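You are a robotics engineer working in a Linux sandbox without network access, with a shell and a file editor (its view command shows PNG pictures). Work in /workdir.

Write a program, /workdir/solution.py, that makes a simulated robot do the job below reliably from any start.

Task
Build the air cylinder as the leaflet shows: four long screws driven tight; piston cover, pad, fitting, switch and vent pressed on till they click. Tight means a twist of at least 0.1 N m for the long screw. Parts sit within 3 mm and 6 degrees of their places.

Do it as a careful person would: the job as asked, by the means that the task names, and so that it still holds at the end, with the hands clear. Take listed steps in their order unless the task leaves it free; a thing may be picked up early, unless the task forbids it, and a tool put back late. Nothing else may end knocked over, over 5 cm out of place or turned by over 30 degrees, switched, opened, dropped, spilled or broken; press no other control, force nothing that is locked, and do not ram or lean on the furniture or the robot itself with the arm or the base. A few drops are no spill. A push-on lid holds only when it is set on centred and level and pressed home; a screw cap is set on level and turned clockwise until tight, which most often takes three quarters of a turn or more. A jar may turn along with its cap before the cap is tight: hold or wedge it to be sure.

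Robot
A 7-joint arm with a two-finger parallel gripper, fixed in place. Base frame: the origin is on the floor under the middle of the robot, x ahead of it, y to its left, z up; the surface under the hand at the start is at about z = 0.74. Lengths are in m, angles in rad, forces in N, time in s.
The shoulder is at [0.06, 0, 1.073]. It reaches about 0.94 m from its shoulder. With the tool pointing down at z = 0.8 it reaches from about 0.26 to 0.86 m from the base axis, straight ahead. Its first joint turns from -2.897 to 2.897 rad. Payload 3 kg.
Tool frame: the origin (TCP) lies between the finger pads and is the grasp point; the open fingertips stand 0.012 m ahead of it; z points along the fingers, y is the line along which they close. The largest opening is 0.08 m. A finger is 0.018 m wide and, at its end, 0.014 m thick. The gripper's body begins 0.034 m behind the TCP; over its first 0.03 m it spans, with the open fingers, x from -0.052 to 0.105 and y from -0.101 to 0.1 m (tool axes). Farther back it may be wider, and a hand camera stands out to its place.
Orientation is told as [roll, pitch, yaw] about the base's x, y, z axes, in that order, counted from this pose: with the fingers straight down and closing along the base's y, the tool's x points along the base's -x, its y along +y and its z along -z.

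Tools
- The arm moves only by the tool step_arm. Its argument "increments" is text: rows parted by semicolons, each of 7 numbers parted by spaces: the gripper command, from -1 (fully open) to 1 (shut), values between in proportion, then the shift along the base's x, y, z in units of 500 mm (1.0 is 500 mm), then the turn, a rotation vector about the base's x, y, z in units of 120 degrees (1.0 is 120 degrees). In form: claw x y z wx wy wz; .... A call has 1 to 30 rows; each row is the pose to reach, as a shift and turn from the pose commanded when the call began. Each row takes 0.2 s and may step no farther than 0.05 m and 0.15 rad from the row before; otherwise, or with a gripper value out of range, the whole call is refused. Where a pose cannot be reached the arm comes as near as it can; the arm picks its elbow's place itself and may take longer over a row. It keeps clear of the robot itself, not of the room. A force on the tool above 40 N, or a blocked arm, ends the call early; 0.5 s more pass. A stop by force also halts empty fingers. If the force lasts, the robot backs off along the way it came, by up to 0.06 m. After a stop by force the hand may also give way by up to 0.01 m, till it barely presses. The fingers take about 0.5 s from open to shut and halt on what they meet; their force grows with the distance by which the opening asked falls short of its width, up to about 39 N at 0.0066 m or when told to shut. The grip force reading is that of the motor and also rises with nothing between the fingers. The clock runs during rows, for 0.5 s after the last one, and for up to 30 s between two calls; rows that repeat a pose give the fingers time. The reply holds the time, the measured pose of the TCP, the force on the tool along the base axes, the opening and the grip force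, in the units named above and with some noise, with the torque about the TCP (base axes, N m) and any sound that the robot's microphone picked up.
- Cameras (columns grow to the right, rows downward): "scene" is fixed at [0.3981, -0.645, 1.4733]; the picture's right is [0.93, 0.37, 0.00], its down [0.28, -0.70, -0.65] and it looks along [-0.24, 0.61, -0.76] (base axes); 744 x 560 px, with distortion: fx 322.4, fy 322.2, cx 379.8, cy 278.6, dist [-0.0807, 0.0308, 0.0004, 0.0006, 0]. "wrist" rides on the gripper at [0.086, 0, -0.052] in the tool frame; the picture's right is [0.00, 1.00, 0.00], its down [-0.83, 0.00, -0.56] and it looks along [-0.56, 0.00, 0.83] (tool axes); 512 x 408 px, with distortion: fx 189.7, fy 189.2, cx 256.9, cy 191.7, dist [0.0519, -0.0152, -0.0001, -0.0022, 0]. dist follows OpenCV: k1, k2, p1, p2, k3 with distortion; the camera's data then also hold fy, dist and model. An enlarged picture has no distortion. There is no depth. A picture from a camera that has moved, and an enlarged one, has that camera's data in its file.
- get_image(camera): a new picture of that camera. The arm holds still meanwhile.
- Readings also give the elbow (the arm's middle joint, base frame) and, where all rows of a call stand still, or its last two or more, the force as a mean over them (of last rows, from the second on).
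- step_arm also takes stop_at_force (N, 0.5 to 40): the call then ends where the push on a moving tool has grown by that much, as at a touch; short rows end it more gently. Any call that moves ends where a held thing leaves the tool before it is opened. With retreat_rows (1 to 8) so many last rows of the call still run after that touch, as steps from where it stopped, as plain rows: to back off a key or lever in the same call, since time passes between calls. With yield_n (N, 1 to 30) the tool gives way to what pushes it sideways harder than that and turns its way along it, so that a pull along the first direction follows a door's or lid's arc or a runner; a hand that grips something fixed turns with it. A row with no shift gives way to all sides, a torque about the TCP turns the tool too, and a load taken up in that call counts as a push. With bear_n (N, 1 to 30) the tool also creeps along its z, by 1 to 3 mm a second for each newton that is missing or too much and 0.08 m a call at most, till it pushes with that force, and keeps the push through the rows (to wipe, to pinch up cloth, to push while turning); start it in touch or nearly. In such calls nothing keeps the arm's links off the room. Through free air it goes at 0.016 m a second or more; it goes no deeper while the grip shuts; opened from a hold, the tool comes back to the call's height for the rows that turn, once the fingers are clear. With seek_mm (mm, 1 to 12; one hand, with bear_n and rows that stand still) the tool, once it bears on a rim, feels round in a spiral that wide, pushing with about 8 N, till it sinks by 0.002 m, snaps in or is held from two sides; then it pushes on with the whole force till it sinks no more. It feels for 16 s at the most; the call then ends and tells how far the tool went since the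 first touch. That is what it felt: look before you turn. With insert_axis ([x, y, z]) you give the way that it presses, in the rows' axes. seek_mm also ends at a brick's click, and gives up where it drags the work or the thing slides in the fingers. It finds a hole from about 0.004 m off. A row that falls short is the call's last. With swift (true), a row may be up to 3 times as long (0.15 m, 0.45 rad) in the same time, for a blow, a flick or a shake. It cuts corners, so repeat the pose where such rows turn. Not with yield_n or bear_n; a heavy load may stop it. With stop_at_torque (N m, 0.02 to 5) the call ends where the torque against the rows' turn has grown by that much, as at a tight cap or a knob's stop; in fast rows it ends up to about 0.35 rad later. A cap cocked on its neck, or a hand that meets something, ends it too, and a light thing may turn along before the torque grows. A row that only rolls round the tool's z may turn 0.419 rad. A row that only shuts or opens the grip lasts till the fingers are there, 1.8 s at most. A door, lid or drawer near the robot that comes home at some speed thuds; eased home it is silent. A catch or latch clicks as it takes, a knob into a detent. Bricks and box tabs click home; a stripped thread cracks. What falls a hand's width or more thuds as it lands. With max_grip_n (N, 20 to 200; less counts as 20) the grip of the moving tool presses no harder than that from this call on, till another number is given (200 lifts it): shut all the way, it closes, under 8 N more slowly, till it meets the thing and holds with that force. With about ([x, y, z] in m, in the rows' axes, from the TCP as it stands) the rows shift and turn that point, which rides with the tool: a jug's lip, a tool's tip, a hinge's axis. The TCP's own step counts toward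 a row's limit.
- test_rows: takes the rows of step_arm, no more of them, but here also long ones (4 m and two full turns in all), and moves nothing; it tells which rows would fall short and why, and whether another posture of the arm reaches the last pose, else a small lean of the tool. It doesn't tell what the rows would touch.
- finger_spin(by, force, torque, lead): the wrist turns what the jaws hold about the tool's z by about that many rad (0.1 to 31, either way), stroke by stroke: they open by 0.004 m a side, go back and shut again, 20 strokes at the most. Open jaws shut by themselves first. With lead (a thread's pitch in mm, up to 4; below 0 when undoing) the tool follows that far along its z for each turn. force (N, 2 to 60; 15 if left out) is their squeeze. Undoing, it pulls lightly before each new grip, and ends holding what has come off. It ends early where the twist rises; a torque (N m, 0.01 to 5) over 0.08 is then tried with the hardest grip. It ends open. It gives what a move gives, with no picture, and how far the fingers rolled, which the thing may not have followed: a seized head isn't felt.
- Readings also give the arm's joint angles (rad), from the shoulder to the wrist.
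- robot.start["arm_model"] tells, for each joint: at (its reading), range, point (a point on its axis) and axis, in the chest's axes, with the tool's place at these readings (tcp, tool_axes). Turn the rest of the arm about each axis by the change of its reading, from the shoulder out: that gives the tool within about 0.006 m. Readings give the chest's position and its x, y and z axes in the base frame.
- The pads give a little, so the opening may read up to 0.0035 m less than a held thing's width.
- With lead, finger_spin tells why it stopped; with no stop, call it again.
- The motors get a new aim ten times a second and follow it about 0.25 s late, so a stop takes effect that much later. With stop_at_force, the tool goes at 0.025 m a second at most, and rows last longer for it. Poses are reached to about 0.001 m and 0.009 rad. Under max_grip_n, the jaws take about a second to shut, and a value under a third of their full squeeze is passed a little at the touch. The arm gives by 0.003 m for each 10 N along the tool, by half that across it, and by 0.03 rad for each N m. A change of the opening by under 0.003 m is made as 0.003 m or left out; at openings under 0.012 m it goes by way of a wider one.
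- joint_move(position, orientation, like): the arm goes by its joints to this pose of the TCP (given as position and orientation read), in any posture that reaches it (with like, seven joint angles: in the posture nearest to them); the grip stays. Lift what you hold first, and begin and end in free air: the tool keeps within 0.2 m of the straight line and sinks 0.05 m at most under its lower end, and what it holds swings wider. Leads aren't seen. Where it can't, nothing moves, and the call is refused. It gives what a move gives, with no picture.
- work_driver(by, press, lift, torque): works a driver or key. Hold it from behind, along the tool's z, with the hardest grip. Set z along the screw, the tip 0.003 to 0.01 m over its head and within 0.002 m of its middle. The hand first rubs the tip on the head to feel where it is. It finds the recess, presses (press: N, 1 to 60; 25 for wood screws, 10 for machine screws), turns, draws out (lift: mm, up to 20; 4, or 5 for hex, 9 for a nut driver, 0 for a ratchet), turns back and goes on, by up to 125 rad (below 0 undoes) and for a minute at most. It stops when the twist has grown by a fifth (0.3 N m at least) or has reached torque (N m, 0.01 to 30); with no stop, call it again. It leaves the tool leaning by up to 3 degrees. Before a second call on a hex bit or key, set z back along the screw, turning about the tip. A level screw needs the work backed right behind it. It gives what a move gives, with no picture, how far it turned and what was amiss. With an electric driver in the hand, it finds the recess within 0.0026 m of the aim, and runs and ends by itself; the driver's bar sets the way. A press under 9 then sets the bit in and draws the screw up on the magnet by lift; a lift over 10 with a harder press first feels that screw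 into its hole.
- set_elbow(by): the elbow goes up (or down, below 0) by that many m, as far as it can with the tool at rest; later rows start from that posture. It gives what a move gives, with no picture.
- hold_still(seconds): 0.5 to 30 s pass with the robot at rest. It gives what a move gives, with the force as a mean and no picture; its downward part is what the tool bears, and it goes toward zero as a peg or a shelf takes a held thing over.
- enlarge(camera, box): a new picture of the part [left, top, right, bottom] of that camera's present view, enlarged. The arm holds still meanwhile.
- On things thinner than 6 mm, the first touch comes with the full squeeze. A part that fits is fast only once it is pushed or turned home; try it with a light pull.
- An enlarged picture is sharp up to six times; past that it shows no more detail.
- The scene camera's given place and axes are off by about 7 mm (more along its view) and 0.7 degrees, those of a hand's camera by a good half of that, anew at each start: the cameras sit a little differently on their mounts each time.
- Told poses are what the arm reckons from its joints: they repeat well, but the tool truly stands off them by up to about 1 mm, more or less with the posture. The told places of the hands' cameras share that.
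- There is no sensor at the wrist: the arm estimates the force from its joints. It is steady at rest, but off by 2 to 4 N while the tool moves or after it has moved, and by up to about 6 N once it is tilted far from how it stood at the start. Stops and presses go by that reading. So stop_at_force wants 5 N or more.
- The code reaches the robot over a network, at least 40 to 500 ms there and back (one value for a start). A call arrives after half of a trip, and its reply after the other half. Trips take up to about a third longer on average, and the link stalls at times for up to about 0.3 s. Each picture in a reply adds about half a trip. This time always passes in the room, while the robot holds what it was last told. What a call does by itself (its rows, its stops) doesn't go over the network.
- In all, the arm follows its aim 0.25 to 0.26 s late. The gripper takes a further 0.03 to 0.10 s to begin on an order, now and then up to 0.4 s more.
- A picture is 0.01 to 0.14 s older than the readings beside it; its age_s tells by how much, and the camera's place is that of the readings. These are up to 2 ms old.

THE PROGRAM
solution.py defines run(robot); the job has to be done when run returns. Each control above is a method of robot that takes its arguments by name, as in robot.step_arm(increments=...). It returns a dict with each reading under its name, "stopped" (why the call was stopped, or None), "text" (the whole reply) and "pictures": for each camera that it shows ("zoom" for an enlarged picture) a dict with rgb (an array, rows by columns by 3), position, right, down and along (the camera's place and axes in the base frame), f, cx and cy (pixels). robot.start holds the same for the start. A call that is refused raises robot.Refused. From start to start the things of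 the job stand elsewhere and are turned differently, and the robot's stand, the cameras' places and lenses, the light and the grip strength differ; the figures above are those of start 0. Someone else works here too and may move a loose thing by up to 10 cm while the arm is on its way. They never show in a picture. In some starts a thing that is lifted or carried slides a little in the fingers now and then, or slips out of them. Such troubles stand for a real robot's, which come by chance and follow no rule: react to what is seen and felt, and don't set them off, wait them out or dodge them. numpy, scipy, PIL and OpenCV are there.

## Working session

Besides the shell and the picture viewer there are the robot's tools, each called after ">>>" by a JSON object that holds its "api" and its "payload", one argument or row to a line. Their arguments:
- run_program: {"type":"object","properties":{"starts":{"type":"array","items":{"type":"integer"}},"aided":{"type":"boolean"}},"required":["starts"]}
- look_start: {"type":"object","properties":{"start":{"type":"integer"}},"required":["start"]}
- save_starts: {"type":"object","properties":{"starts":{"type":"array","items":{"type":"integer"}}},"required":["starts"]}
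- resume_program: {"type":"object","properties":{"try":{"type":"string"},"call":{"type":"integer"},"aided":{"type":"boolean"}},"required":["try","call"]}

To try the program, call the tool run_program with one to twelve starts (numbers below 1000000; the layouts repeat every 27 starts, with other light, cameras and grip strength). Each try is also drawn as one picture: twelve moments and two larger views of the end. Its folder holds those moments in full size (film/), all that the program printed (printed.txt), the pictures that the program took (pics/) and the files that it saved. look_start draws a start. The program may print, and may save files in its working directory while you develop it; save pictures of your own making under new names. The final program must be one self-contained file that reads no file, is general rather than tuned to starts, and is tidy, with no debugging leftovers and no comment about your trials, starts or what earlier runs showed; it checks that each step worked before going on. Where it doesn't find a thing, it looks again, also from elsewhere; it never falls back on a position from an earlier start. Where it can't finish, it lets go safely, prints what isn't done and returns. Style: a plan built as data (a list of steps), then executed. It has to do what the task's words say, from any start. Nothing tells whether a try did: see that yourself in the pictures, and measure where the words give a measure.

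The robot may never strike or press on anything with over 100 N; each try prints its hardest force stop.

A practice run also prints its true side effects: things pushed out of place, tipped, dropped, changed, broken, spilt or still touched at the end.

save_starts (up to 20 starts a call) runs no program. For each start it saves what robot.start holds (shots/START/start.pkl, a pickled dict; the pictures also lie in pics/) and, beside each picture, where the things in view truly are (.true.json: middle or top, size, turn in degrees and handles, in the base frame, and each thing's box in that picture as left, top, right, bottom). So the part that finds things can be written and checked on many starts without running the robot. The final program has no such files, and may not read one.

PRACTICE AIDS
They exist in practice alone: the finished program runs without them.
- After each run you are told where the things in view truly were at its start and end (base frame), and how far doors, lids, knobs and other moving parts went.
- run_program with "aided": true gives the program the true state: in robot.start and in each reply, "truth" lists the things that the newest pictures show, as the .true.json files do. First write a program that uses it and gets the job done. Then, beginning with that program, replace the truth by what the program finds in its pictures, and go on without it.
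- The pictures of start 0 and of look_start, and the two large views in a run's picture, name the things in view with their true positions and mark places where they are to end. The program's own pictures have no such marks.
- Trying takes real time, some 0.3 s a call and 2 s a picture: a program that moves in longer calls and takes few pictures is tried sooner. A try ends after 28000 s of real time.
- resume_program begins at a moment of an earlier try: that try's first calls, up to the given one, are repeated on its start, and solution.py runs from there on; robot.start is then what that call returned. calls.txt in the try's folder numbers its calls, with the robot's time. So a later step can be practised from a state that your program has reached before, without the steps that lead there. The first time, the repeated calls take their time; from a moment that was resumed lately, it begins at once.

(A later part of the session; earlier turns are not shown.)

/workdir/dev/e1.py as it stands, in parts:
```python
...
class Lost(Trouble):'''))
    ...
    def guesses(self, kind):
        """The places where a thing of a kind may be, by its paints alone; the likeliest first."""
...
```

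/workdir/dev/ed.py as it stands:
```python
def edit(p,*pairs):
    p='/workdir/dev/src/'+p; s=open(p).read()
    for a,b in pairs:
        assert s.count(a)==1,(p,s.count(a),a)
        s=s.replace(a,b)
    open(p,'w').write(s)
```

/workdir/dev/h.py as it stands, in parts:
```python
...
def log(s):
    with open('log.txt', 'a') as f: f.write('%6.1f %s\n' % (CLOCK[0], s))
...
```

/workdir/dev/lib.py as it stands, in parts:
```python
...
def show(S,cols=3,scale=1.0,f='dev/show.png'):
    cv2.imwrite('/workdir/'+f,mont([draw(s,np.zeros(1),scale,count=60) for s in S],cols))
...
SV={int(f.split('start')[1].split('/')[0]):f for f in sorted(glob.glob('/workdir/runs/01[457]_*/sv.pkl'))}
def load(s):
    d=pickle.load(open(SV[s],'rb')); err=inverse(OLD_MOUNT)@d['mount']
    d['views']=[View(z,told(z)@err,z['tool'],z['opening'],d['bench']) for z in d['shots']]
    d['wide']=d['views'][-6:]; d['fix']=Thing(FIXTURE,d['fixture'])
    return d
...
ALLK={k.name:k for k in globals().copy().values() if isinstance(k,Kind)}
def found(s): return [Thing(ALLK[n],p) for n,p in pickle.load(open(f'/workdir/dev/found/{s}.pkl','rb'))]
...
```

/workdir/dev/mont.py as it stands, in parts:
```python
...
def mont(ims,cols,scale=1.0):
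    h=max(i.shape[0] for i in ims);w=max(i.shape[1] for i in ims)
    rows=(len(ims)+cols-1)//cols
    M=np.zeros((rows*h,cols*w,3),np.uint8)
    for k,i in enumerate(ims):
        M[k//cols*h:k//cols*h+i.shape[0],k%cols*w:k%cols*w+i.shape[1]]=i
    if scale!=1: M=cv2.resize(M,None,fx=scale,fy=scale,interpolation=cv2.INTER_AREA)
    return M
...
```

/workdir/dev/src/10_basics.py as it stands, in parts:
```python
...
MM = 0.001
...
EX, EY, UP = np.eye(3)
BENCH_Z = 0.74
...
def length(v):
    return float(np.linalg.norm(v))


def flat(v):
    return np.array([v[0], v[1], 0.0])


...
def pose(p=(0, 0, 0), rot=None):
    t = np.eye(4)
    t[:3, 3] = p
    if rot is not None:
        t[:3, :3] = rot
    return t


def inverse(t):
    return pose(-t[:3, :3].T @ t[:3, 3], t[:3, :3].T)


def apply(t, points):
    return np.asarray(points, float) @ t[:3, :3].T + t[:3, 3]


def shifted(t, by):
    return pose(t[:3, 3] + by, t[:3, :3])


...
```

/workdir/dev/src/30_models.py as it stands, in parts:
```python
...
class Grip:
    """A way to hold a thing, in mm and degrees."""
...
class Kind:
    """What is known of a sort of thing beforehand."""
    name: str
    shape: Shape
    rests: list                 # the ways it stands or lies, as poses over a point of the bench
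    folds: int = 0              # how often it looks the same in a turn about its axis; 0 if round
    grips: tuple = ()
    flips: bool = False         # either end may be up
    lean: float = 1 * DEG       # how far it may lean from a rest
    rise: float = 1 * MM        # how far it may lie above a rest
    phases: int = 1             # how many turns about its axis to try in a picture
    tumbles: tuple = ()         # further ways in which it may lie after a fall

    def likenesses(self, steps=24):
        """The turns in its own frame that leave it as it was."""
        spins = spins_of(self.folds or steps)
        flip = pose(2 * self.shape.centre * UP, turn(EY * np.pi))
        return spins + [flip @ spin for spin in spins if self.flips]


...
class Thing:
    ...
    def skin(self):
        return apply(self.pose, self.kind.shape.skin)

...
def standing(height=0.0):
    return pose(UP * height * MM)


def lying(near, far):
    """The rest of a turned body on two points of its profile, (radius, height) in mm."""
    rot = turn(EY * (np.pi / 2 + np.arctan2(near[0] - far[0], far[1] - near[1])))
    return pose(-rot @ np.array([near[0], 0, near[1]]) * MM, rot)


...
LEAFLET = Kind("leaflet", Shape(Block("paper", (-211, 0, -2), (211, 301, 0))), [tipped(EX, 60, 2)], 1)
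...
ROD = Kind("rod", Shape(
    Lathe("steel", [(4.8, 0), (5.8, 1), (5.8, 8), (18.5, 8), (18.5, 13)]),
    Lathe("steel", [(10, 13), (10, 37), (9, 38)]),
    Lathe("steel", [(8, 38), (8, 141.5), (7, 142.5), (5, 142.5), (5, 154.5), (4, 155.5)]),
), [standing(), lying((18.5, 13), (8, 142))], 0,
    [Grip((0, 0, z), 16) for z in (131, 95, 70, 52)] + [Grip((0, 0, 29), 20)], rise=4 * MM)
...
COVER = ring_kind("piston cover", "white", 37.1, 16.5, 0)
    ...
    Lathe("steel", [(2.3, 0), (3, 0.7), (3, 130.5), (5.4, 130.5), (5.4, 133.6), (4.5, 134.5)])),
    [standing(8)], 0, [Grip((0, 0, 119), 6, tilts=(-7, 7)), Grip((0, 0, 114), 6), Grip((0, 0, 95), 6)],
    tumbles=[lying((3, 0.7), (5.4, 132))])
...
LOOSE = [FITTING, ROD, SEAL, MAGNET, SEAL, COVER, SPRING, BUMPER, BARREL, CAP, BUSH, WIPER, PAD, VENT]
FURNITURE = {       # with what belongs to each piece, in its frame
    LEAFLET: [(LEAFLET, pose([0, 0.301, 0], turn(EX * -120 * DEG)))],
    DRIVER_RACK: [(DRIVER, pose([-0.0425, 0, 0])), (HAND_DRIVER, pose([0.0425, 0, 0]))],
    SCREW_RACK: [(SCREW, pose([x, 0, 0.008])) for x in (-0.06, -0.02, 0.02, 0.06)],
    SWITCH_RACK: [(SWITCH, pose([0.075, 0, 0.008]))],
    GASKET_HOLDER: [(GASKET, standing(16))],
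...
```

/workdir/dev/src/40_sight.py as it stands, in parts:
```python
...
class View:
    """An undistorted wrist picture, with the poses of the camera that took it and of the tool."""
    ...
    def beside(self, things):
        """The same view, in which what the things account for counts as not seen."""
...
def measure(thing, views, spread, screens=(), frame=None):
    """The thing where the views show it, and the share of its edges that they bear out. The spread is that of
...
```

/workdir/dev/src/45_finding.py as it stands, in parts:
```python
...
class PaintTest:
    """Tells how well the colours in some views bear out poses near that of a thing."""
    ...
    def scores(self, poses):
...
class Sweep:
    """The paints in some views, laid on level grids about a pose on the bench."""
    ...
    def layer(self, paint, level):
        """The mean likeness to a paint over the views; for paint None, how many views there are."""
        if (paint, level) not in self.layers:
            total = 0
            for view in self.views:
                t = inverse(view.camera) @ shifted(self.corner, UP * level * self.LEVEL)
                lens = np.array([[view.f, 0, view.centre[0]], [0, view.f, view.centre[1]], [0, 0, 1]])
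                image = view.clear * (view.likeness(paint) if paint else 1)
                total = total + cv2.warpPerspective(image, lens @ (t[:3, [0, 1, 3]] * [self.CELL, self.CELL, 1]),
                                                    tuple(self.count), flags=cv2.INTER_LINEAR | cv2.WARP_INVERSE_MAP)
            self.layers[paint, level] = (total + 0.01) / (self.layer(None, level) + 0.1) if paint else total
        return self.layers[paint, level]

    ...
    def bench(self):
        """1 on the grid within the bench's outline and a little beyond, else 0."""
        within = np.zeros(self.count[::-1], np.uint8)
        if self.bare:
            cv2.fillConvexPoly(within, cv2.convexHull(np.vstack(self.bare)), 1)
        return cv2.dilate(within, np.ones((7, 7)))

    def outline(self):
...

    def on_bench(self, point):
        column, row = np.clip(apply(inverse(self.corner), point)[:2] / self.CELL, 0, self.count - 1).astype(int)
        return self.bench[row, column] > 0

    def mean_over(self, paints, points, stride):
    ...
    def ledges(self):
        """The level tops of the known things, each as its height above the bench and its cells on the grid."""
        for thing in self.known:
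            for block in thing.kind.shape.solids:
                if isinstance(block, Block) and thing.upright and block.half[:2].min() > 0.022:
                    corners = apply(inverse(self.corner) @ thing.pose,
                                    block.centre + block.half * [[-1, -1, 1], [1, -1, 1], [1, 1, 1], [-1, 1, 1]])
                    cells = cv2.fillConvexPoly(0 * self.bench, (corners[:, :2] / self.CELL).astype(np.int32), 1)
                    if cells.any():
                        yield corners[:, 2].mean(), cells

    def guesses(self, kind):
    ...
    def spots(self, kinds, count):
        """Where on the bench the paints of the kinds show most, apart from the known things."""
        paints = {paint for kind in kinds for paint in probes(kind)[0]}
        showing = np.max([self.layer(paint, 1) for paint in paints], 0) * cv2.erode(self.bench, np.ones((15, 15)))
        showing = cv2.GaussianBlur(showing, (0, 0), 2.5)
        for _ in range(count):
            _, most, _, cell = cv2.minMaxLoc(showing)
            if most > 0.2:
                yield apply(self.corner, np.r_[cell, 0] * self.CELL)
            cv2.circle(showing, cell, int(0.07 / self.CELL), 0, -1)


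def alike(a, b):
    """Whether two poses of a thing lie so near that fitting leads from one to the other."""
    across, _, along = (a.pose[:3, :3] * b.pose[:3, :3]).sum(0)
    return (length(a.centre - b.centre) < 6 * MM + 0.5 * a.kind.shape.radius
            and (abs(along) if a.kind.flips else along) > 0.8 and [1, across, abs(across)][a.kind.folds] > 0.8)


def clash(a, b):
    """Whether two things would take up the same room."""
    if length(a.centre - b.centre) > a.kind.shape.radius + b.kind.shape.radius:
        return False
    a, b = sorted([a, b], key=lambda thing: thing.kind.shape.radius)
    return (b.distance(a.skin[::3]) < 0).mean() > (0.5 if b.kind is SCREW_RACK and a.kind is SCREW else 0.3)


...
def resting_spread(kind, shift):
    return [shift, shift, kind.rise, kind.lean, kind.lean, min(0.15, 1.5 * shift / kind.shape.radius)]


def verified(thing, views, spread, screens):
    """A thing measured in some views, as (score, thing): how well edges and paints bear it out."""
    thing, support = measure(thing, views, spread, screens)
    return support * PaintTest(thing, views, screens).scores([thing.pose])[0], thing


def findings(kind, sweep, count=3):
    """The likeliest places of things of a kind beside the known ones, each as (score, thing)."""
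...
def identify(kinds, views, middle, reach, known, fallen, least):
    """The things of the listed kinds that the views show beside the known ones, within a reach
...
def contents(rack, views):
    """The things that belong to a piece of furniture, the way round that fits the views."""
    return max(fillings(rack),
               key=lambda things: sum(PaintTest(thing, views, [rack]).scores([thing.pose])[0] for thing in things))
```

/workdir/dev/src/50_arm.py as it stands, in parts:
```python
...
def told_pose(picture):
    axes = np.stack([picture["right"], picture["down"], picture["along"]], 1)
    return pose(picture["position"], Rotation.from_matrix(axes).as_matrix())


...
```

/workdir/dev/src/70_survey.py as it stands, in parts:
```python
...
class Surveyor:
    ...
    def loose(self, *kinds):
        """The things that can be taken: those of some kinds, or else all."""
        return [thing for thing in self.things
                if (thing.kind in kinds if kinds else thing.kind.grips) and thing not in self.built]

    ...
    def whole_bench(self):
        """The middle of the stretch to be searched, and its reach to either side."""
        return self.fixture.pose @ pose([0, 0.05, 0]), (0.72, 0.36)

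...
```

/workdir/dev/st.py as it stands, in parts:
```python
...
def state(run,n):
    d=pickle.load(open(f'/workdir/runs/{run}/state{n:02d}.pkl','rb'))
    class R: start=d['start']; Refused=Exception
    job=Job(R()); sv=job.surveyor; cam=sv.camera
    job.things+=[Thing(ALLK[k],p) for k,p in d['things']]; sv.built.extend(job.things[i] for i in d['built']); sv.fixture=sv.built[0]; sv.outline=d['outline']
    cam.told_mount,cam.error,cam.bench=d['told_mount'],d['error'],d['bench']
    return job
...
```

View /workdir/dev/show.png

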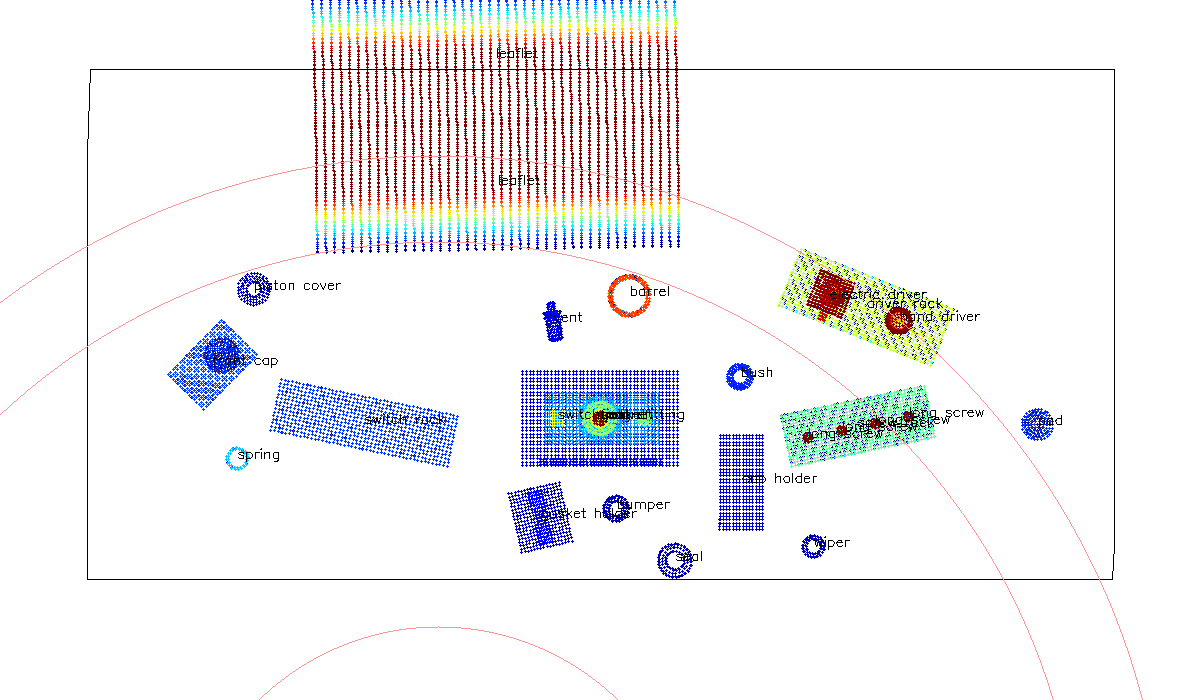

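```bash
cd /workdir; ls runs/033_start149/pics | head -40; head -50 runs/033_start149/log.txt | cut -c1-150; cat runs/033_start149/calls.txt | head -60 | cut -c1-100; cat runs/033_start149/pics/$(ls runs/033_start149/pics | grep zoom.json | head -1)
```

```text
000_scene.json
000_scene.png
000_wrist.json
000_wrist.png
002_zoom.json
002_zoom.png
005_zoom.json
005_zoom.png
007_zoom.json
007_zoom.png
010_zoom.json
010_zoom.png
012_zoom.json
012_zoom.png
015_zoom.json
015_zoom.png
017_zoom.json
017_zoom.png
019_zoom.json
019_zoom.png
022_zoom.json
022_zoom.png
024_zoom.json
024_zoom.png
027_zoom.json
027_zoom.png
029_zoom.json
029_zoom.png
032_zoom.json
032_zoom.png
034_zoom.json
034_zoom.png
037_zoom.json
037_zoom.png
039_zoom.json
039_zoom.png
042_zoom.json
042_zoom.png
044_zoom.json
044_zoom.png
  27.1   found leaflet score=0.69 at=[663.18 556.99 872.75]
  27.1   found switch rack score=0.64 at=[292.41 537.89 751.54]
  27.1   found cap holder score=0.61 at=[567.70 152.33 746.42]
  27.1   found screw rack score=0.60 at=[648.16 45.43 769.50]
  27.1   found driver rack score=0.56 at=[817.22 152.98 775.26]
  27.1   found gasket holder score=0.55 at=[304.41 362.82 748.14]
  27.1   found seal score=0.56 at=[461.07 239.16 744.27]
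  27.1   found magnet score=0.51 at=[397.70 206.59 744.42]
  27.1   found bumper score=0.50 at=[405.56 403.58 744.61]
  27.1   found seal score=0.48 at=[523.20 490.62 743.98]
  27.1   found barrel score=0.45 at=[566.76 433.71 790.16]
  27.1   found wiper score=0.45 at=[662.83 346.65 744.07]
  27.1   found pad score=0.43 at=[792.10 -110.21 751.93]
  27.1   found front cap score=0.43 at=[598.41 232.82 754.89]
  27.1   found vent score=0.42 at=[355.81 238.18 748.38]
  27.1   found bush score=0.42 at=[805.36 -41.41 750.80]
  27.1   found fitting score=0.37 at=[383.26 320.19 748.09]
  27.1   found piston cover score=0.35 at=[213.16 436.75 744.16]
  27.1   found spring score=0.34 at=[469.44 566.98 760.07]
 171.6 found: fixture, leaflet, leaflet, switch rack, switch, cap holder, screw rack, long screw, long screw, long screw, long screw, driver rack, ele
 171.6 == STATE 1 call 92 real 638: move aside the parts that would be hard to get at
 171.6 rehearsed gasket cost=[0.98 0.77]
 171.6 rehearsed fitting cost=[2.60 5.06]
 171.6 rehearsed switch cost=[0.31 0.08]
 171.6 rehearsed rod cost=NONE
 171.6 rehearsed seal cost=[0.23 3.33]
 171.6 rehearsed magnet cost=[0.23 3.10]
 171.6 rehearsed seal cost=[1.65 2.82]
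 171.6 rehearsed piston cover cost=[0.04 2.61]
 171.6 rehearsed spring cost=[0.01 2.12]
 171.6 rehearsed bumper cost=[0.55 1.49]
 171.6 rehearsed barrel cost=[0.01 1.40]
 171.6 rehearsed front cap cost=[1.33 0.68]
 171.6 rehearsed long screw cost=[0.07 1.19]
 171.6 rehearsed long screw cost=[0.07 1.22]
 171.6 rehearsed long screw cost=[0.07 1.23]
 171.6 rehearsed long screw cost=[0.00 1.18]
 171.6 rehearsed bush cost=[0.09 0.86]
 171.6 rehearsed wiper cost=[0.77 0.79]
 171.6 rehearsed pad cost=[0.06 0.26]
 171.6 rehearsed vent cost=[1.32 0.99]
 171.6 == STATE 2 call 92 real 663: put the gasket in its place
 171.6 rehearsed gasket cost=[0.98 0.77]
 171.6 plan gasket cost=[0.98 0.77] fall=5.00 tilt=[-0.00 0.00]
 194.3   confirm gasket score=0.53 shift=[0.46 -0.19 -0.08]
 194.3   confirm bumper score=0.39 shift=[0.16 -0.23 -0.00]
 194.3   nearby fitting here=0.26 there=0.26 shift=[0.46 -0.31 -0.17]
 194.3   confirm fitting score=0.26 shift=[0.36 -0.32 0.01]
 194.3   confirm piston cover score=0.35 shift=[0.45 0.05 0.00]
 197.5   confirm gasket score=0.46 shift=[0.38 0.23 -0.71] #1
1 2.9 s joint_move
2 3.0 s enlarge
3 7.2 s joint_move
4 7.4 s enlarge
5 10.1 s joint_move
6 10.2 s enlarge
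7 12.5 s joint_move
8 12.6 s enlarge
9 15.9 s joint_move
10 16.1 s enlarge
11 17.8 s joint_move
12 17.9 s enlarge
13 20.1 s joint_move
14 20.2 s enlarge
15 22.5 s joint_move
16 22.6 s enlarge
17 24.6 s joint_move
18 24.8 s enlarge
19 27.1 s joint_move
20 27.3 s enlarge
21 60.3 s joint_move
22 60.5 s enlarge
23 62.0 s joint_move
24 62.2 s enlarge
25 67.0 s joint_move
26 67.1 s enlarge
27 68.6 s joint_move
28 68.8 s enlarge
29 73.6 s joint_move
30 73.7 s enlarge
31 75.3 s joint_move
32 75.4 s enlarge
33 80.7 s joint_move
34 80.8 s enlarge
35 82.6 s joint_move
36 82.7 s enlarge
37 88.0 s joint_move
38 88.1 s enlarge
39 90.3 s joint_move
40 90.4 s enlarge
41 91.8 s joint_move
42 92.0 s enlarge
43 93.4 s joint_move
44 93.5 s enlarge
45 95.0 s joint_move
46 95.1 s enlarge
47 96.4 s joint_move
48 96.5 s enlarge
49 103.7 s joint_move
50 103.8 s enlarge
51 105.5 s joint_move
52 105.6 s enlarge
53 110.1 s joint_move
54 110.3 s enlarge
55 112.6 s joint_move
56 112.7 s enlarge
57 117.3 s joint_move
58 117.4 s enlarge
59 119.8 s joint_move
60 119.9 s enlarge
{"position": [0.4602, 0.3476, 1.2591], "right": [-0.6542, 0.7563, -0.0003], "down": [0.7256, 0.6276, 0.282], "along": [0.2135, 0.1843, -0.9594], "f": 299.4, "cx": 256.5, "cy": 292.8, "age_s": 0.026}
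```

```bash
cd /workdir; cat >> dev/st.py <<'EOF'
import json
from PIL import Image
def zoom(run,n,job,opening=0.08):
    z=json.load(open(f'/workdir/runs/{run}/pics/{n:03d}_zoom.json')); z['rgb']=np.array(Image.open(f'/workdir/runs/{run}/pics/{n:03d}_zoom.png').convert('RGB'))
    cam=job.surveyor.camera; t=told_pose(z)
    return View(z,t@cam.error,t@inverse(cam.told_mount),opening,cam.bench)
def zooms(run): return sorted(int(os.path.basename(f)[:3]) for f in glob.glob(f'/workdir/runs/{run}/pics/*_zoom.png'))
import os
EOF
cat > dev/t2.py <<'EOF'
from st import *
run='033_start149'; job=state(run,1); Z=zooms(run); print(Z)
wide=[zoom(run,n,job) for n in Z[4:10]]
cv2.imwrite('dev/show.png',mont([v.rgb[...,::-1].copy() for v in wide],3))
EOF
export OMP_NUM_THREADS=1 OPENBLAS_NUM_THREADS=1; python3 dev/t2.py
```

```text
[2, 5, 7, 10, 12, 15, 17, 19, 22, 24, 27, 29, 32, 34, 37, 39, 42, 44, 47, 49, 51, 54, 56, 58, 61, 63, 66, 68, 71, 73, 76, 78, 80, 83, 85, 88, 90, 92, 95, 97, 99, 102, 104, 106, 109, 111, 114, 116, 126, 130, 132, 141, 143, 148, 162, 164, 172, 174, 179, 186, 188, 190, 192, 194, 196, 199, 201, 203, 205, 207, 209, 211, 214, 216, 218, 220, 222, 224, 226, 228, 230, 232, 235, 237, 239, 241, 243, 245, 247, 249, 251]
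```

View /workdir/dev/show.png

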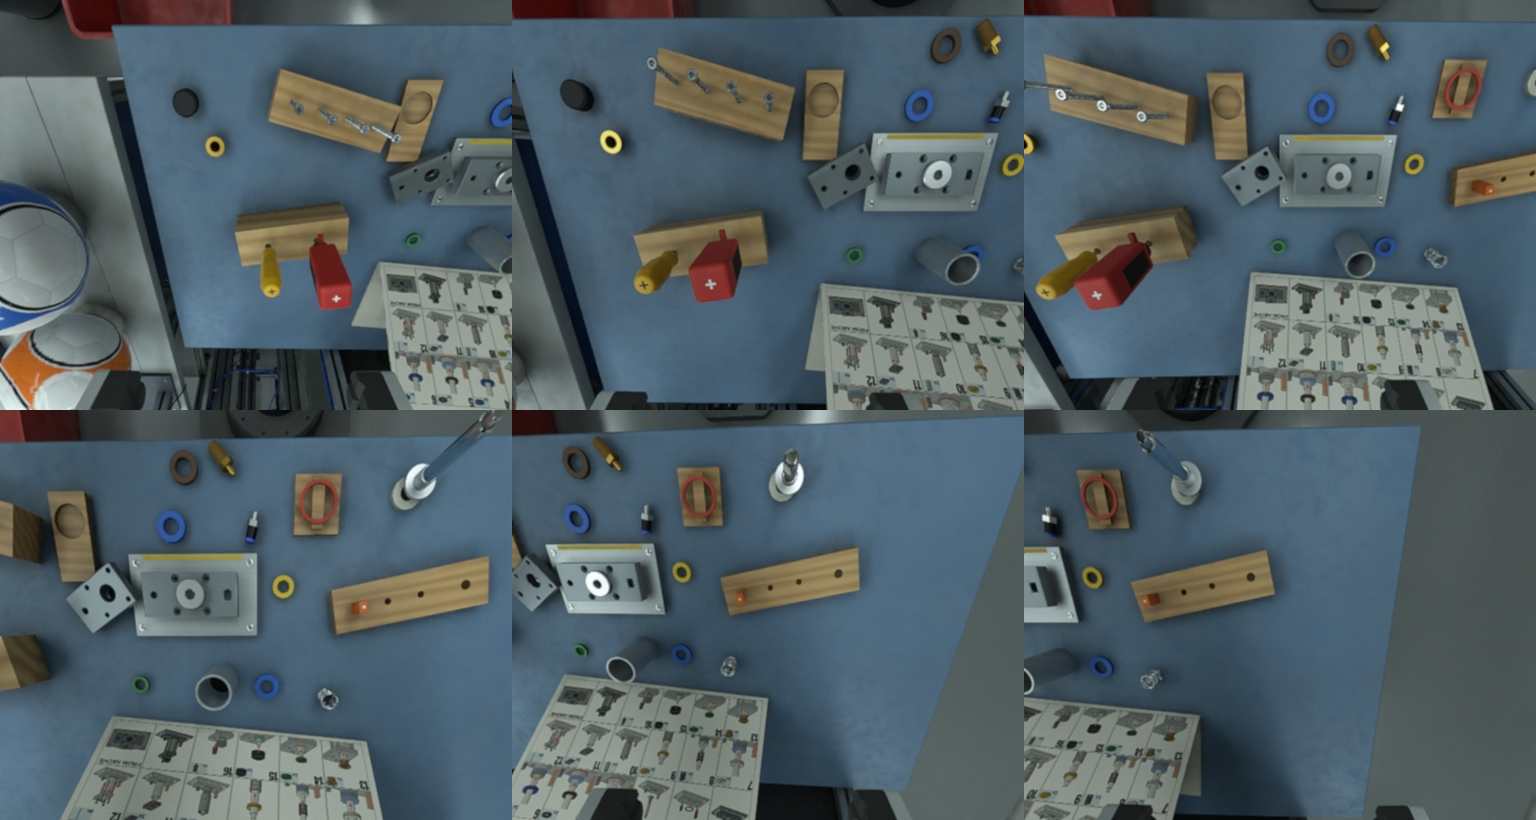

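```bash
cd /workdir; cat > dev/t2.py <<'EOF'
from st import *
run='033_start149'; job=state(run,1); Z=zooms(run); sv=job.surveyor
wide=[zoom(run,n,job) for n in Z[4:10]]
furn=[t for t in job.things if t.kind not in LOOSE]
for rests in (ROD.rests, ROD.rests+[standing(8)]):
    ROD.rests=rests
    for known in (furn,job.things):
        t0=time.time(); sw=Sweep(wide,*sv.whole_bench(),known)
        print(len(rests),len(known),[(round(s,2),np.round(t.centre/MM),t.upright) for s,t in findings(ROD,sw)],time.time()-t0)
cov=sv.loose(COVER)[0]
th=Thing(ROD,pose([.205,.446,.748]))
for c in ([.213,.437],[.205,.446],[.22,.446],[.205,.428],[.22,.428]):
    th=Thing(ROD,pose([*c,.748]))
    t,s=measure(th,wide,resting_spread(ROD,4*MM),furn)
    pt=PaintTest(t,wide,furn); print(np.round(t.pose[:3,3]/MM),round(s,2),pt.scores([t.pose]), PaintTest(t,[v.beside(job.things) for v in wide],job.things).scores([t.pose]))
EOF
export OMP_NUM_THREADS=1 OPENBLAS_NUM_THREADS=1; python3 dev/t2.py; grep -i 'rod' runs/033_start149/printed.txt | head
```

```text
2 16 [(np.float64(0.19), array([ 58., 494., 750.]), np.False_), (np.float64(0.18), array([ 66., 486., 751.]), np.False_), (np.float64(0.15), array([263., 289., 751.]), np.False_)] 2.5729169845581055
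2 29 [(np.float64(0.19), array([ 58., 494., 750.]), np.False_), (np.float64(0.18), array([ 66., 486., 751.]), np.False_), (np.float64(0.15), array([263., 289., 751.]), np.False_)] 2.4003891944885254
3 16 [(np.float64(0.19), array([ 58., 494., 750.]), np.False_), (np.float64(0.18), array([ 66., 486., 751.]), np.False_), (np.float64(0.15), array([263., 289., 751.]), np.False_)] 1.9188311100006104
3 29 [(np.float64(0.19), array([ 58., 494., 750.]), np.False_), (np.float64(0.18), array([ 66., 486., 751.]), np.False_), (np.float64(0.15), array([263., 289., 751.]), np.False_)] 2.084563970565796
[201. 438. 749.] 0.55 [0.6587] [0.6045]
[201. 438. 749.] 0.55 [0.6584] [0.6041]
[215. 437. 744.] 0.32 [0.6366] [0.3355]
[201. 438. 749.] 0.57 [0.6585] [0.6054]
[215. 437. 743.] 0.31 [0.6389] [0.3499]
While trying to put the rod in its place: the hand cannot get at the rod.
While trying to put the rod in its place: the hand cannot get at the rod.
While trying to put the rod in its place: the hand cannot get at the rod.
While trying to put the rod in its place: the hand cannot get at the rod.
While trying to put the rod in its place: the hand cannot get at the rod.
While trying to put the rod in its place: the hand cannot get at the rod.
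While trying to put the rod in its place: the hand cannot get at the rod.
While trying to put the rod in its place: the hand cannot get at the rod.
While trying to put the rod in its place: the hand cannot get at the rod.
While trying to put the rod in its place: the hand cannot get at the rod.
```

```bash
cd /workdir; cat > dev/t2.py <<'EOF'
from st import *
run='033_start149'; job=state(run,1); Z=zooms(run); sv=job.surveyor
wide=[zoom(run,n,job) for n in Z[4:10]]
furn=[t for t in job.things if t.kind not in LOOSE]
ROD.rests=ROD.rests+[standing(8)]
for known in (furn,job.things):
    sw=Sweep(wide,*sv.whole_bench(),known); G=[]
    for i,g in enumerate(sw.guesses(ROD)):
        if not any(alike(g,o) for o in G) and not any(clash(g,o) for o in known):
            G.append(g); 
            if len(G)<25 or g.upright: print(i,len(G),np.round(g.centre/MM),g.upright,PaintTest(g,sw.views,known).scores([g.pose]).round(2))
    im=np.dstack([sw.layer('steel',1),sw.layer('steel',2),sw.bench*.3+0.]); 
cv2.imwrite('dev/show.png',cv2.resize((im*255).astype(np.uint8),None,fx=2,fy=2))
EOF
export OMP_NUM_THREADS=1 OPENBLAS_NUM_THREADS=1; python3 dev/t2.py
```

```text
0 1 [227. 320. 753.] False [0.71]
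1 2 [301. 246. 753.] False [0.7]
2 3 [116. 432. 753.] False [0.7]
3 4 [ 63. 485. 753.] False [0.71]
5 5 [ 63. 485. 753.] False [0.73]
8 6 [243. 305. 753.] False [0.73]
9 7 [206. 342. 753.] False [0.71]
10 8 [343. 204. 753.] False [0.69]
11 9 [195. 352. 753.] False [0.7]
14 10 [126. 421. 753.] False [0.7]
16 11 [ 31. 517. 753.] False [0.73]
17 12 [ 363. 1026.  826.] True [0.54]
18 13 [285. 262. 753.] False [0.7]
23 14 [-38. 596. 753.] False [0.61]
26 15 [216. 437. 818.] True [0.65]
27 16 [508.  39. 753.] False [0.66]
30 17 [402. 145. 753.] False [0.67]
32 18 [ -8. 658. 826.] True [0.54]
35 19 [540.   7. 753.] False [0.66]
36 20 [391. 156. 753.] False [0.65]
39 21 [333. 214. 753.] False [0.67]
40 22 [ 31. 517. 753.] False [0.73]
43 23 [ 27. 697. 818.] True [0.54]
44 24 [139. 805. 818.] True [0.49]
57 26 [227. 893. 818.] True [0.47]
60 27 [ 66. 733. 818.] True [0.52]
63 28 [534.  20. 826.] True [0.63]
64 29 [579. 212. 818.] True [0.53]
71 31 [1203.  185.  818.] True [0.58]
86 34 [180. 838. 826.] True [0.47]
87 35 [286. 952. 818.] True [0.49]
89 36 [473. 566. 818.] True [0.6]
106 39 [ 658. -104.  826.] True [0.56]
122 44 [589. -35. 826.] True [0.59]
124 45 [ 789. -108.  826.] True [0.62]
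128 47 [494.  53. 826.] True [0.6]
139 48 [ 810. -214.  826.] True [0.6]
173 50 [ 877. -136.  826.] True [0.55]
192 54 [130. 754. 826.] True [0.55]
201 58 [621. -74. 818.] True [0.58]
205 59 [448.  99. 826.] True [0.66]
216 60 [561. 421. 826.] True [0.59]
221 63 [ 843. -170.  826.] True [0.54]
229 65 [1155.  148.  826.] True [0.57]
235 69 [630. 211. 818.] True [0.57]
239 71 [333. 221. 826.] True [0.6]
245 73 [355. 978. 826.] True [0.54]
261 77 [271. 283. 826.] True [0.57]
272 78 [814. 408. 818.] True [0.56]
283 81 [554. 736. 818.] True [0.54]
333 88 [1123.  106.  818.] True [0.56]
347 90 [547. 273. 826.] True [0.43]
361 94 [234. 317. 818.] True [0.58]
375 97 [1061.   44.  818.] True [0.57]
448 107 [1004.  -12.  818.] True [0.56]
534 117 [958. -58. 818.] True [0.53]
611 124 [927. -90. 818.] True [0.51]
629 126 [607. 767. 818.] True [0.57]
648 130 [-52. 621. 818.] True [0.53]
764 143 [837.  74. 826.] True [0.48]
785 147 [361. 186. 818.] True [0.59]
787 148 [200. 358. 826.] True [0.54]
913 167 [621. 163. 826.] True [0.5]
949 173 [409. 191. 826.] True [0.5]
995 180 [ 87. 481. 826.] True [0.48]
1012 185 [1051.  341.  826.] True [0.53]
1071 190 [794. 106. 826.] True [0.46]
1100 191 [117. 434. 826.] True [0.62]
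1254 208 [375. 317. 818.] True [0.52]
1282 212 [ 15. 558. 826.] True [0.46]
1331 219 [151. 400. 818.] True [0.57]
1367 225 [ 47. 519. 818.] True [0.46]
1370 226 [752. 138. 826.] True [0.44]
1416 232 [426. 145. 818.] True [0.48]
1417 233 [863. 454. 818.] True [0.52]
0 1 [227. 320. 753.] False [0.71]
1 2 [301. 246. 753.] False [0.71]
2 3 [116. 432. 753.] False [0.7]
3 4 [ 63. 485. 753.] False [0.71]
5 5 [ 63. 485. 753.] False [0.73]
8 6 [243. 305. 753.] False [0.73]
9 7 [206. 342. 753.] False [0.71]
10 8 [343. 204. 753.] False [0.69]
11 9 [195. 352. 753.] False [0.7]
14 10 [126. 421. 753.] False [0.7]
16 11 [ 31. 517. 753.] False [0.73]
17 12 [ 363. 1026.  826.] True [0.54]
20 13 [285. 262. 753.] False [0.66]
24 14 [-38. 596. 753.] False [0.61]
26 15 [508.  39. 753.] False [0.66]
29 16 [402. 145. 753.] False [0.67]
31 17 [ -8. 658. 826.] True [0.54]
34 18 [412. 135. 753.] False [0.68]
35 19 [540.   7. 753.] False [0.66]
37 20 [333. 214. 753.] False [0.67]
38 21 [ 31. 517. 753.] False [0.73]
41 22 [ 27. 697. 818.] True [0.54]
43 23 [139. 805. 818.] True [0.49]
45 24 [492.  55. 753.] False [0.68]
56 25 [227. 893. 818.] True [0.47]
59 26 [ 66. 733. 818.] True [0.52]
62 27 [534.  20. 826.] True [0.63]
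68 29 [1203.  185.  818.] True [0.58]
82 32 [180. 838. 826.] True [0.47]
83 33 [286. 952. 818.] True [0.49]
101 36 [ 658. -104.  826.] True [0.56]
113 40 [589. -35. 826.] True [0.59]
119 42 [494.  53. 826.] True [0.6]
125 43 [ 810. -214.  826.] True [0.6]
138 45 [195. 437. 826.] True [0.58]
157 46 [ 877. -136.  826.] True [0.55]
174 49 [130. 754. 826.] True [0.55]
182 52 [621. -74. 818.] True [0.58]
185 53 [448.  99. 826.] True [0.66]
198 56 [ 843. -170.  826.] True [0.54]
204 58 [1155.  148.  826.] True [0.57]
216 62 [355. 978. 826.] True [0.54]
226 65 [313. 241. 826.] True [0.57]
232 67 [271. 283. 826.] True [0.57]
238 68 [814. 408. 818.] True [0.56]
248 70 [554. 736. 818.] True [0.54]
285 75 [1123.  106.  818.] True [0.56]
298 77 [234. 317. 818.] True [0.58]
307 78 [1061.   44.  818.] True [0.57]
352 82 [1004.  -12.  818.] True [0.56]
397 88 [958. -58. 818.] True [0.53]
430 90 [359. 195. 826.] True [0.54]
431 91 [927. -90. 818.] True [0.51]
439 93 [607. 767. 818.] True [0.57]
451 97 [-52. 621. 818.] True [0.53]
507 107 [837.  74. 826.] True [0.48]
520 110 [200. 358. 826.] True [0.54]
650 137 [ 87. 481. 826.] True [0.48]
661 139 [1051.  341.  826.] True [0.53]
699 142 [794. 106. 826.] True [0.46]
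720 143 [117. 434. 826.] True [0.62]
848 154 [ 15. 558. 826.] True [0.46]
878 159 [411. 158. 826.] True [0.49]
888 162 [151. 400. 818.] True [0.57]
917 168 [ 47. 519. 818.] True [0.46]
919 169 [752. 138. 826.] True [0.44]
958 176 [863. 454. 818.] True [0.52]
1165 203 [-29. 577. 826.] True [0.57]
1242 215 [936. 138. 818.] True [0.37]
1430 236 [1102.  290.  826.] True [0.53]
1453 239 [886.  74. 826.] True [0.39]
```

View /workdir/dev/show.png

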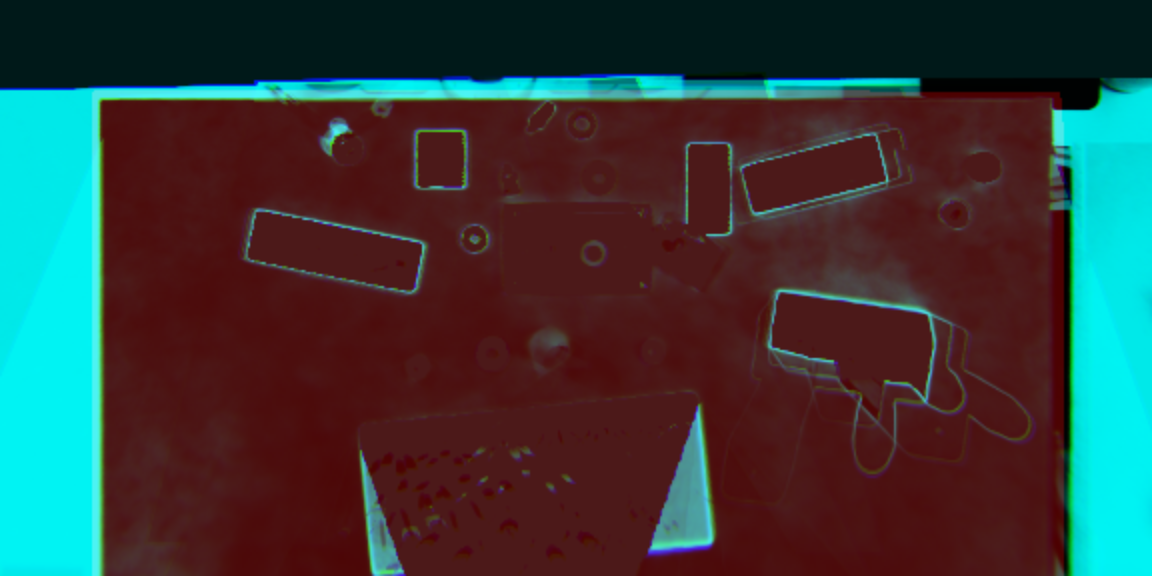

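```bash
cd /workdir; cp -r dev/src dev/src_bak2; cat dev/ed.py; cat dev/f3.py; cat dev/f4.py | head -40; tail -30 dev/f3f.out | cut -c1-200
```

```text
def edit(p,*pairs):
    p='/workdir/dev/src/'+p; s=open(p).read()
    for a,b in pairs:
        assert s.count(a)==1,(p,s.count(a),a)
        s=s.replace(a,b)
    open(p,'w').write(s)
from f2 import *
import re
from multiprocessing import Pool
def views(name,pat):
    out=[]
    for f in sorted(glob.glob('runs/03[02]_*/log.txt')):
        for l in open(f):
            m=re.search(pat+r'.*#(\d+)',l)
            if m:
                v,th,al,tag=loadv(f.split('/')[1],int(m.group(1)))
                if th[0].kind.name==name: out.append((f.split('/')[1]+':'+m.group(1),v,th[0]))
    return out
def tune(kind,build,d,steps,items,phases,rounds=3):
    k=replace(kind,shape=build(**d),phases=phases); sp=[1.5*MM]*3+[.04]*3
    fits=[measure(Thing(k,t.pose),[v],sp) for _,v,t in items]
    keep=[i for i,f in enumerate(fits) if f[1]>0.3]; items=[items[i] for i in keep]; poses=[fits[i][0].pose for i in keep]
    print([ (items[j][0],round(fits[i][1],2)) for j,i in enumerate(keep)],flush=True)
    def ev(d):
        sh=build(**d); tot=0; ps=[]
        for (_,v,t),p in zip(items,poses):
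            c=apply(p,sh.centre); pl=lambda x:nudged(p,x,c)
            x,s=fit_edges([Sighting(v,sh,pl,[])],[1.5*MM]*3+[.04,.04,.1],search=False); tot+=s; ps.append(pl(x))
        return tot/len(items),ps
    best,poses=ev(d)
    for r in range(rounds):
        for n,st in steps.items():
            for sg in (1,-1):
                while True:
                    e={**d,n:round(d[n]+sg*st/(1+r),3)}; s,ps=ev(e)
                    if s>best+.001: best,d,poses=s,e,ps
                    else: break
        print(r,round(best,3),d,flush=True)
    return d,items,poses
def fit2(AF,z0,z1,rb,zb,zt,rt,bv,ri,li,rs,zs): return Shape(
    Lathe("steel", [(rs-zs, 0), (rs, zs), (rs, z0)]), Lathe("steel",[(AF/2,z0),(AF/2,z1)],edges=False),
    Lathe("black", [(rb, z1), (rb, zb)]),
    Lathe("blue", [(rt, zb), (rt, zt-bv), (rt-bv,zt)],[(ri,zb),(ri,zt-li),(ri+li,zt)]),lines=hexagon(AF,z0,z1))
def coil(R,w,H,N,dead,first):
    c=Coil('steel',R,w,H,N); t=np.linspace(0,N,240); z=np.interp(t,[0,dead,N-dead,N],[w,w+first*dead,H-w-first*dead,H-w])
    c.path=MM*np.stack([R*np.cos(2*np.pi*t),R*np.sin(2*np.pi*t),z],1); return Shape(c)
if __name__=='__main__':
  if sys.argv[1]=='f':
    it=views('fitting','confirm fitting')
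    tune(FITTING,fit2,dict(AF=16,z0=11,z1=18,rb=7.25,zb=33.7,zt=37.6,rt=7.6,bv=.5,ri=2.9,li=.5,rs=3.9,zs=1),dict(z0=.3,z1=.3,AF=.2,rb=.1,zb=.3,zt=.3,rt=.1,bv=.2,ri=.1,li=.2,rs=.1,zs=.2),it,1)
  else:
    it=views('spring','confirm spring')+views('spring',' aim ')[::2]
    for N,dead in [(8,1),(7.5,.75),(8.5,1)]:
        d,items,poses=tune(SPRING,coil,dict(R=11.5,w=1,H=40,N=N,dead=dead,first=2.0),dict(N=.25,dead=.25,first=.5,H=.5,R=.2,w=.1),it,8,2)
from f3 import *
ims=[]
for r,n in [('032_start125',37),('032_start59',38)]:
  for N,dead,first in [(None,0,0),(8,1,2.2),(8.5,1,1.5)]:
    v,th,al,tag=loadv(r,n); t=th[0]
    im=cv2.resize(v.rgb[...,::-1],None,fx=2.2,fy=2.2,interpolation=cv2.INTER_CUBIC); im=np.clip(im*1.5,0,255).astype(np.uint8); s=t
    if N:
        k=replace(SPRING,shape=coil(11.5,1,40,N,dead,first),phases=16)
        s,sup=measure(Thing(k,t.pose),[v],[2*MM,2*MM,MM,.03,.03,.1]); print(r,N,round(sup,2),(s.centre-t.centre)/MM)
        for p in v.pixels(apply(s.pose,k.shape.solids[0].path)): cv2.circle(im,tuple(((p+.5)*2.2-.5).round().astype(int)),1,(0,0,255),-1)
    c=(v.pixels(t.centre)*2.2); ims.append(cv2.getRectSubPix(im,(520,720),(float(c[0]),float(c[1]))))
cv2.imwrite('dev/show.png',mont(ims,3))
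[('030_start30:8', 0.45), ('030_start30:21', 0.44), ('030_start30:35', 0.45), ('030_start54:7', 0.31), ('032_start125:6', 0.35), ('032_start31:8', 0.46), ('032_start59:9', 0.5), ('032_start63:6', 0.49
0 0.564 {'AF': 15.8, 'z0': 11.3, 'z1': 18.6, 'rb': 7.25, 'zb': 33.7, 'zt': 37.3, 'rt': 7.7, 'bv': 0.5, 'ri': 2.9, 'li': 0.5, 'rs': 4.0, 'zs': 1}
1 0.62 {'AF': 15.8, 'z0': 11.45, 'z1': 18.6, 'rb': 7.25, 'zb': 33.7, 'zt': 37.45, 'rt': 7.7, 'bv': 0.4, 'ri': 2.9, 'li': 0.4, 'rs': 4.0, 'zs': 1}
2 0.631 {'AF': 15.8, 'z0': 11.45, 'z1': 18.6, 'rb': 7.283, 'zb': 33.8, 'zt': 37.45, 'rt': 7.7, 'bv': 0.4, 'ri': 2.9, 'li': 0.4, 'rs': 4.0, 'zs': 1}
```

```bash
cd /workdir; cat > /tmp/e1.py <<'EOF'
import sys; sys.path.insert(0,'dev')
from ed import edit
edit('45_finding.py',
('''        """1 on the grid within the bench's outline and a little beyond, else 0."""
        within = np.zeros(self.count[::-1], np.uint8)
        if self.bare:
            cv2.fillConvexPoly(within, cv2.convexHull(np.vstack(self.bare)), 1)
        return cv2.dilate(within, np.ones((7, 7)))
''','''        """1 on the grid within the bench's outline, except under the leaflet; else 0."""
        within = np.zeros(self.count[::-1], np.uint8)
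        if self.bare:
            cv2.fillConvexPoly(within, cv2.convexHull(np.vstack(self.bare)), 1)
        for thing in self.known:
            if thing.kind is LEAFLET:
                within[self.footprint(thing.skin) > 0] = 0
        return within

    def footprint(self, points):
        """1 on the grid within the outline of some points, else 0."""
        cells = (apply(inverse(self.corner), points)[:, :2] / self.CELL).astype(np.int32)
        return cv2.fillConvexPoly(np.zeros(self.count[::-1], np.uint8), cv2.convexHull(cells), 1)
'''),
('''            self.layers[paint, level] = (total + 0.01) / (self.layer(None, level) + 0.1) if paint else total
''','''            mean = (total + 0.01) / (self.layer(None, level) + 0.1) if paint else total
            self.layers[paint, level] = mean if paint in (None, "bench") else mean * self.bench
'''),
('''        """The mean likeness to a paint over the views; for paint None, how many views there are."""''',
 '''        """The mean likeness to a paint above the bench; for paint None, how many views there are."""'''),
('''    def on_bench(self, point):
        column, row = np.clip(apply(inverse(self.corner), point)[:2] / self.CELL, 0, self.count - 1).astype(int)
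        return self.bench[row, column] > 0
''','''    def on_bench(self, point):
        column, row = np.clip(apply(inverse(self.corner), point)[:2] / self.CELL, 0, self.count - 1).astype(int)
        return cv2.dilate(self.bench, np.ones((5, 5)))[row, column] > 0
'''),
('''                    corners = apply(inverse(self.corner) @ thing.pose,
                                    block.centre + block.half * [[-1, -1, 1], [1, -1, 1], [1, 1, 1], [-1, 1, 1]])
                    cells = cv2.fillConvexPoly(0 * self.bench, (corners[:, :2] / self.CELL).astype(np.int32), 1)
                    if cells.any():
                        yield corners[:, 2].mean(), cells
''','''                    corners = apply(thing.pose, block.centre + block.half * list(product((-1, 1), (-1, 1), [1])))
                    cells = self.footprint(corners)
                    if cells.any():
                        yield corners[:, 2].mean() - BENCH_Z, cells
'''),
('cv2.erode(self.bench, np.ones((15, 15)))','cv2.erode(self.bench, np.ones((7, 7)))'),
('''    thing, support = measure(thing, views, spread, screens)
    return support * PaintTest(thing, views, screens).scores([thing.pose])[0], thing
''','''    thing, support = measure(thing, views, spread, screens)
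    score = support * PaintTest(thing, views, screens).scores([thing.pose])[0]
    return score, Thing(thing.kind, shifted(thing.pose, UP * max(0.0, BENCH_Z - thing.skin[:, 2].min())))
'''),
('''    """A thing measured in some views, as (score, thing): how well edges and paints bear it out."""''',
 '''    """A thing measured in some views, though not sunk into the bench, with a score for how well
    edges and paints bear it out: (score, thing)."""'''))
edit('30_models.py',
('), [standing(), lying((18.5, 13), (8, 142))], 0,','), [standing(), standing(8), lying((18.5, 13), (8, 142))], 0,'),
('''    [standing(8)], 0, [Grip((0, 0, 119), 6, tilts=(-7, 7))''','''    [], 0, [Grip((0, 0, 119), 6, tilts=(-7, 7))'''),
('# the ways it stands or lies, as poses over a point of the bench','# the ways it may stand or lie at first, as poses over a point of the bench'))
EOF
python3 /tmp/e1.py
cat > dev/t3.py <<'EOF'
"""offline first-round identification on the overviews of all stored surveys"""
from st import *
from multiprocessing import Pool
TT=pickle.load(open('dev/found/true.pkl','rb'))
def work(a):
    t0=time.time(); log=[]
    import lib
    lib.NOTE=lambda *a,**k: log.append((a[1],k['score']))
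    if isinstance(a,int):
        d=load(a); wide=d['wide']; fix=d['fix']; ref=[t for t in found(a) if t.kind not in LOOSE]+[Thing(ALLK[n],p) for n,p in TT[a] if ALLK[n] in LOOSE]
    else:
        job=state(a,1); Z=zooms(a); fix=job.surveyor.fixture; ref=job.things
        L=[l.split()[0] for l in open(f'runs/{a}/calls.txt') if 'enlarge' in l and float(l.split()[1])<float(open(f'runs/{a}/log.txt').readline().split()[0])+.3]
        wide=[zoom(a,int(n),job) for n in L[-6:]]
    mid,reach=fix.pose@pose([0,.05,0]),(.72,.36); things=[fix]
    for t in identify(list(FURNITURE),wide,mid,reach,things,set(),.32): things+=[t]+contents(t,wide)
    things+=identify(LOOSE,wide,mid,reach,things,set(),.32)
    bad=[(t.kind.name,np.round(t.centre/MM).tolist()) for t in things if not any(r.kind is t.kind and length(r.centre-t.centre)<.008 for r in ref)]
    miss=list(FURNITURE)+LOOSE
    for t in things:
        if t.kind in miss: miss.remove(t.kind)
    sp=list(Sweep(wide,mid,reach,things).spots(miss,3+len(miss))) if miss else []
    ms=[(k.name,[[i for i,s in enumerate(sp) if length(flat(s-r.centre))<.1] for r in ref if r.kind is k]) for k in miss]
    return f'{a} {time.time()-t0:.0f}s bad={bad} missing={ms} nspots={len(sp)} low={[(n,round(float(s),2)) for n,s in log if s<.36 or n=="rod"]}'
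if __name__=='__main__':
    cv2.setNumThreads(1)
    A=[int(a) if a.isdigit() else a for a in sys.argv[1:]] or ['033_start149']+sorted(SV)+sorted(os.path.basename(f) for f in glob.glob('runs/033_*'))
    with Pool(2) as p:
        for o in p.imap(work,A): print(o,flush=True)
EOF
export OMP_NUM_THREADS=1 OPENBLAS_NUM_THREADS=1; (python3 dev/t3.py > dev/t3.out 2>&1 &) ; sleep 120; cat dev/t3.out
```

```text
multiprocessing.pool.RemoteTraceback: 
"""
Traceback (most recent call last):
  File "/workdir/dev/t3.py", line 14, in work
    wide=[zoom(a,int(n),job) for n in L[-6:]]
          ~~~~^^^^^^^^^^^^^^
  File "/workdir/dev/st.py", line 25, in zoom
    z=json.load(open(f'/workdir/runs/{run}/pics/{n:03d}_zoom.json')); z['rgb']=np.array(Image.open(f'/workdir/runs/{run}/pics/{n:03d}_zoom.png').convert('RGB'))
                ~~~~^^^^^^^^^^^^^^^^^^^^^^^^^^^^^^^^^^^^^^^^^^^^^^^
FileNotFoundError: [Errno 2] No such file or directory: '/workdir/runs/033_start149/pics/014_zoom.json'
"""

The above exception was the direct cause of the following exception:

Traceback (most recent call last):
  File "/workdir/dev/t3.py", line 29, in <module>
    for o in p.imap(work,A): print(o,flush=True)
             ~~~~~~^^^^^^^^
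FileNotFoundError: [Errno 2] No such file or directory: '/workdir/runs/033_start149/pics/014_zoom.json'
```

```bash
cd /workdir; sed -i 's/wide=\[zoom(a,int(n),job) for n in L\[-6:\]\]/wide=[zoom(a,n,job) for n in Z[:len(L)][-6:]]/' dev/t3.py
export OMP_NUM_THREADS=1 OPENBLAS_NUM_THREADS=1; (python3 dev/t3.py > dev/t3.out 2>&1 &) ; sleep 100; cat dev/t3.out
```

```text
033_start149 35s bad=[] missing=[('rod', [])] nspots=4 low=[('piston cover', 0.35), ('spring', 0.34)]
0 31s bad=[] missing=[] nspots=0 low=[('rod', 0.48)]
1 33s bad=[] missing=[('rod', [[0]])] nspots=4 low=[]
2 32s bad=[] missing=[('rod', [[0, 1]])] nspots=4 low=[]
3 33s bad=[] missing=[('rod', [[0]]), ('wiper', [])] nspots=5 low=[]
4 32s bad=[] missing=[] nspots=0 low=[('fitting', 0.34), ('rod', 0.41)]
```

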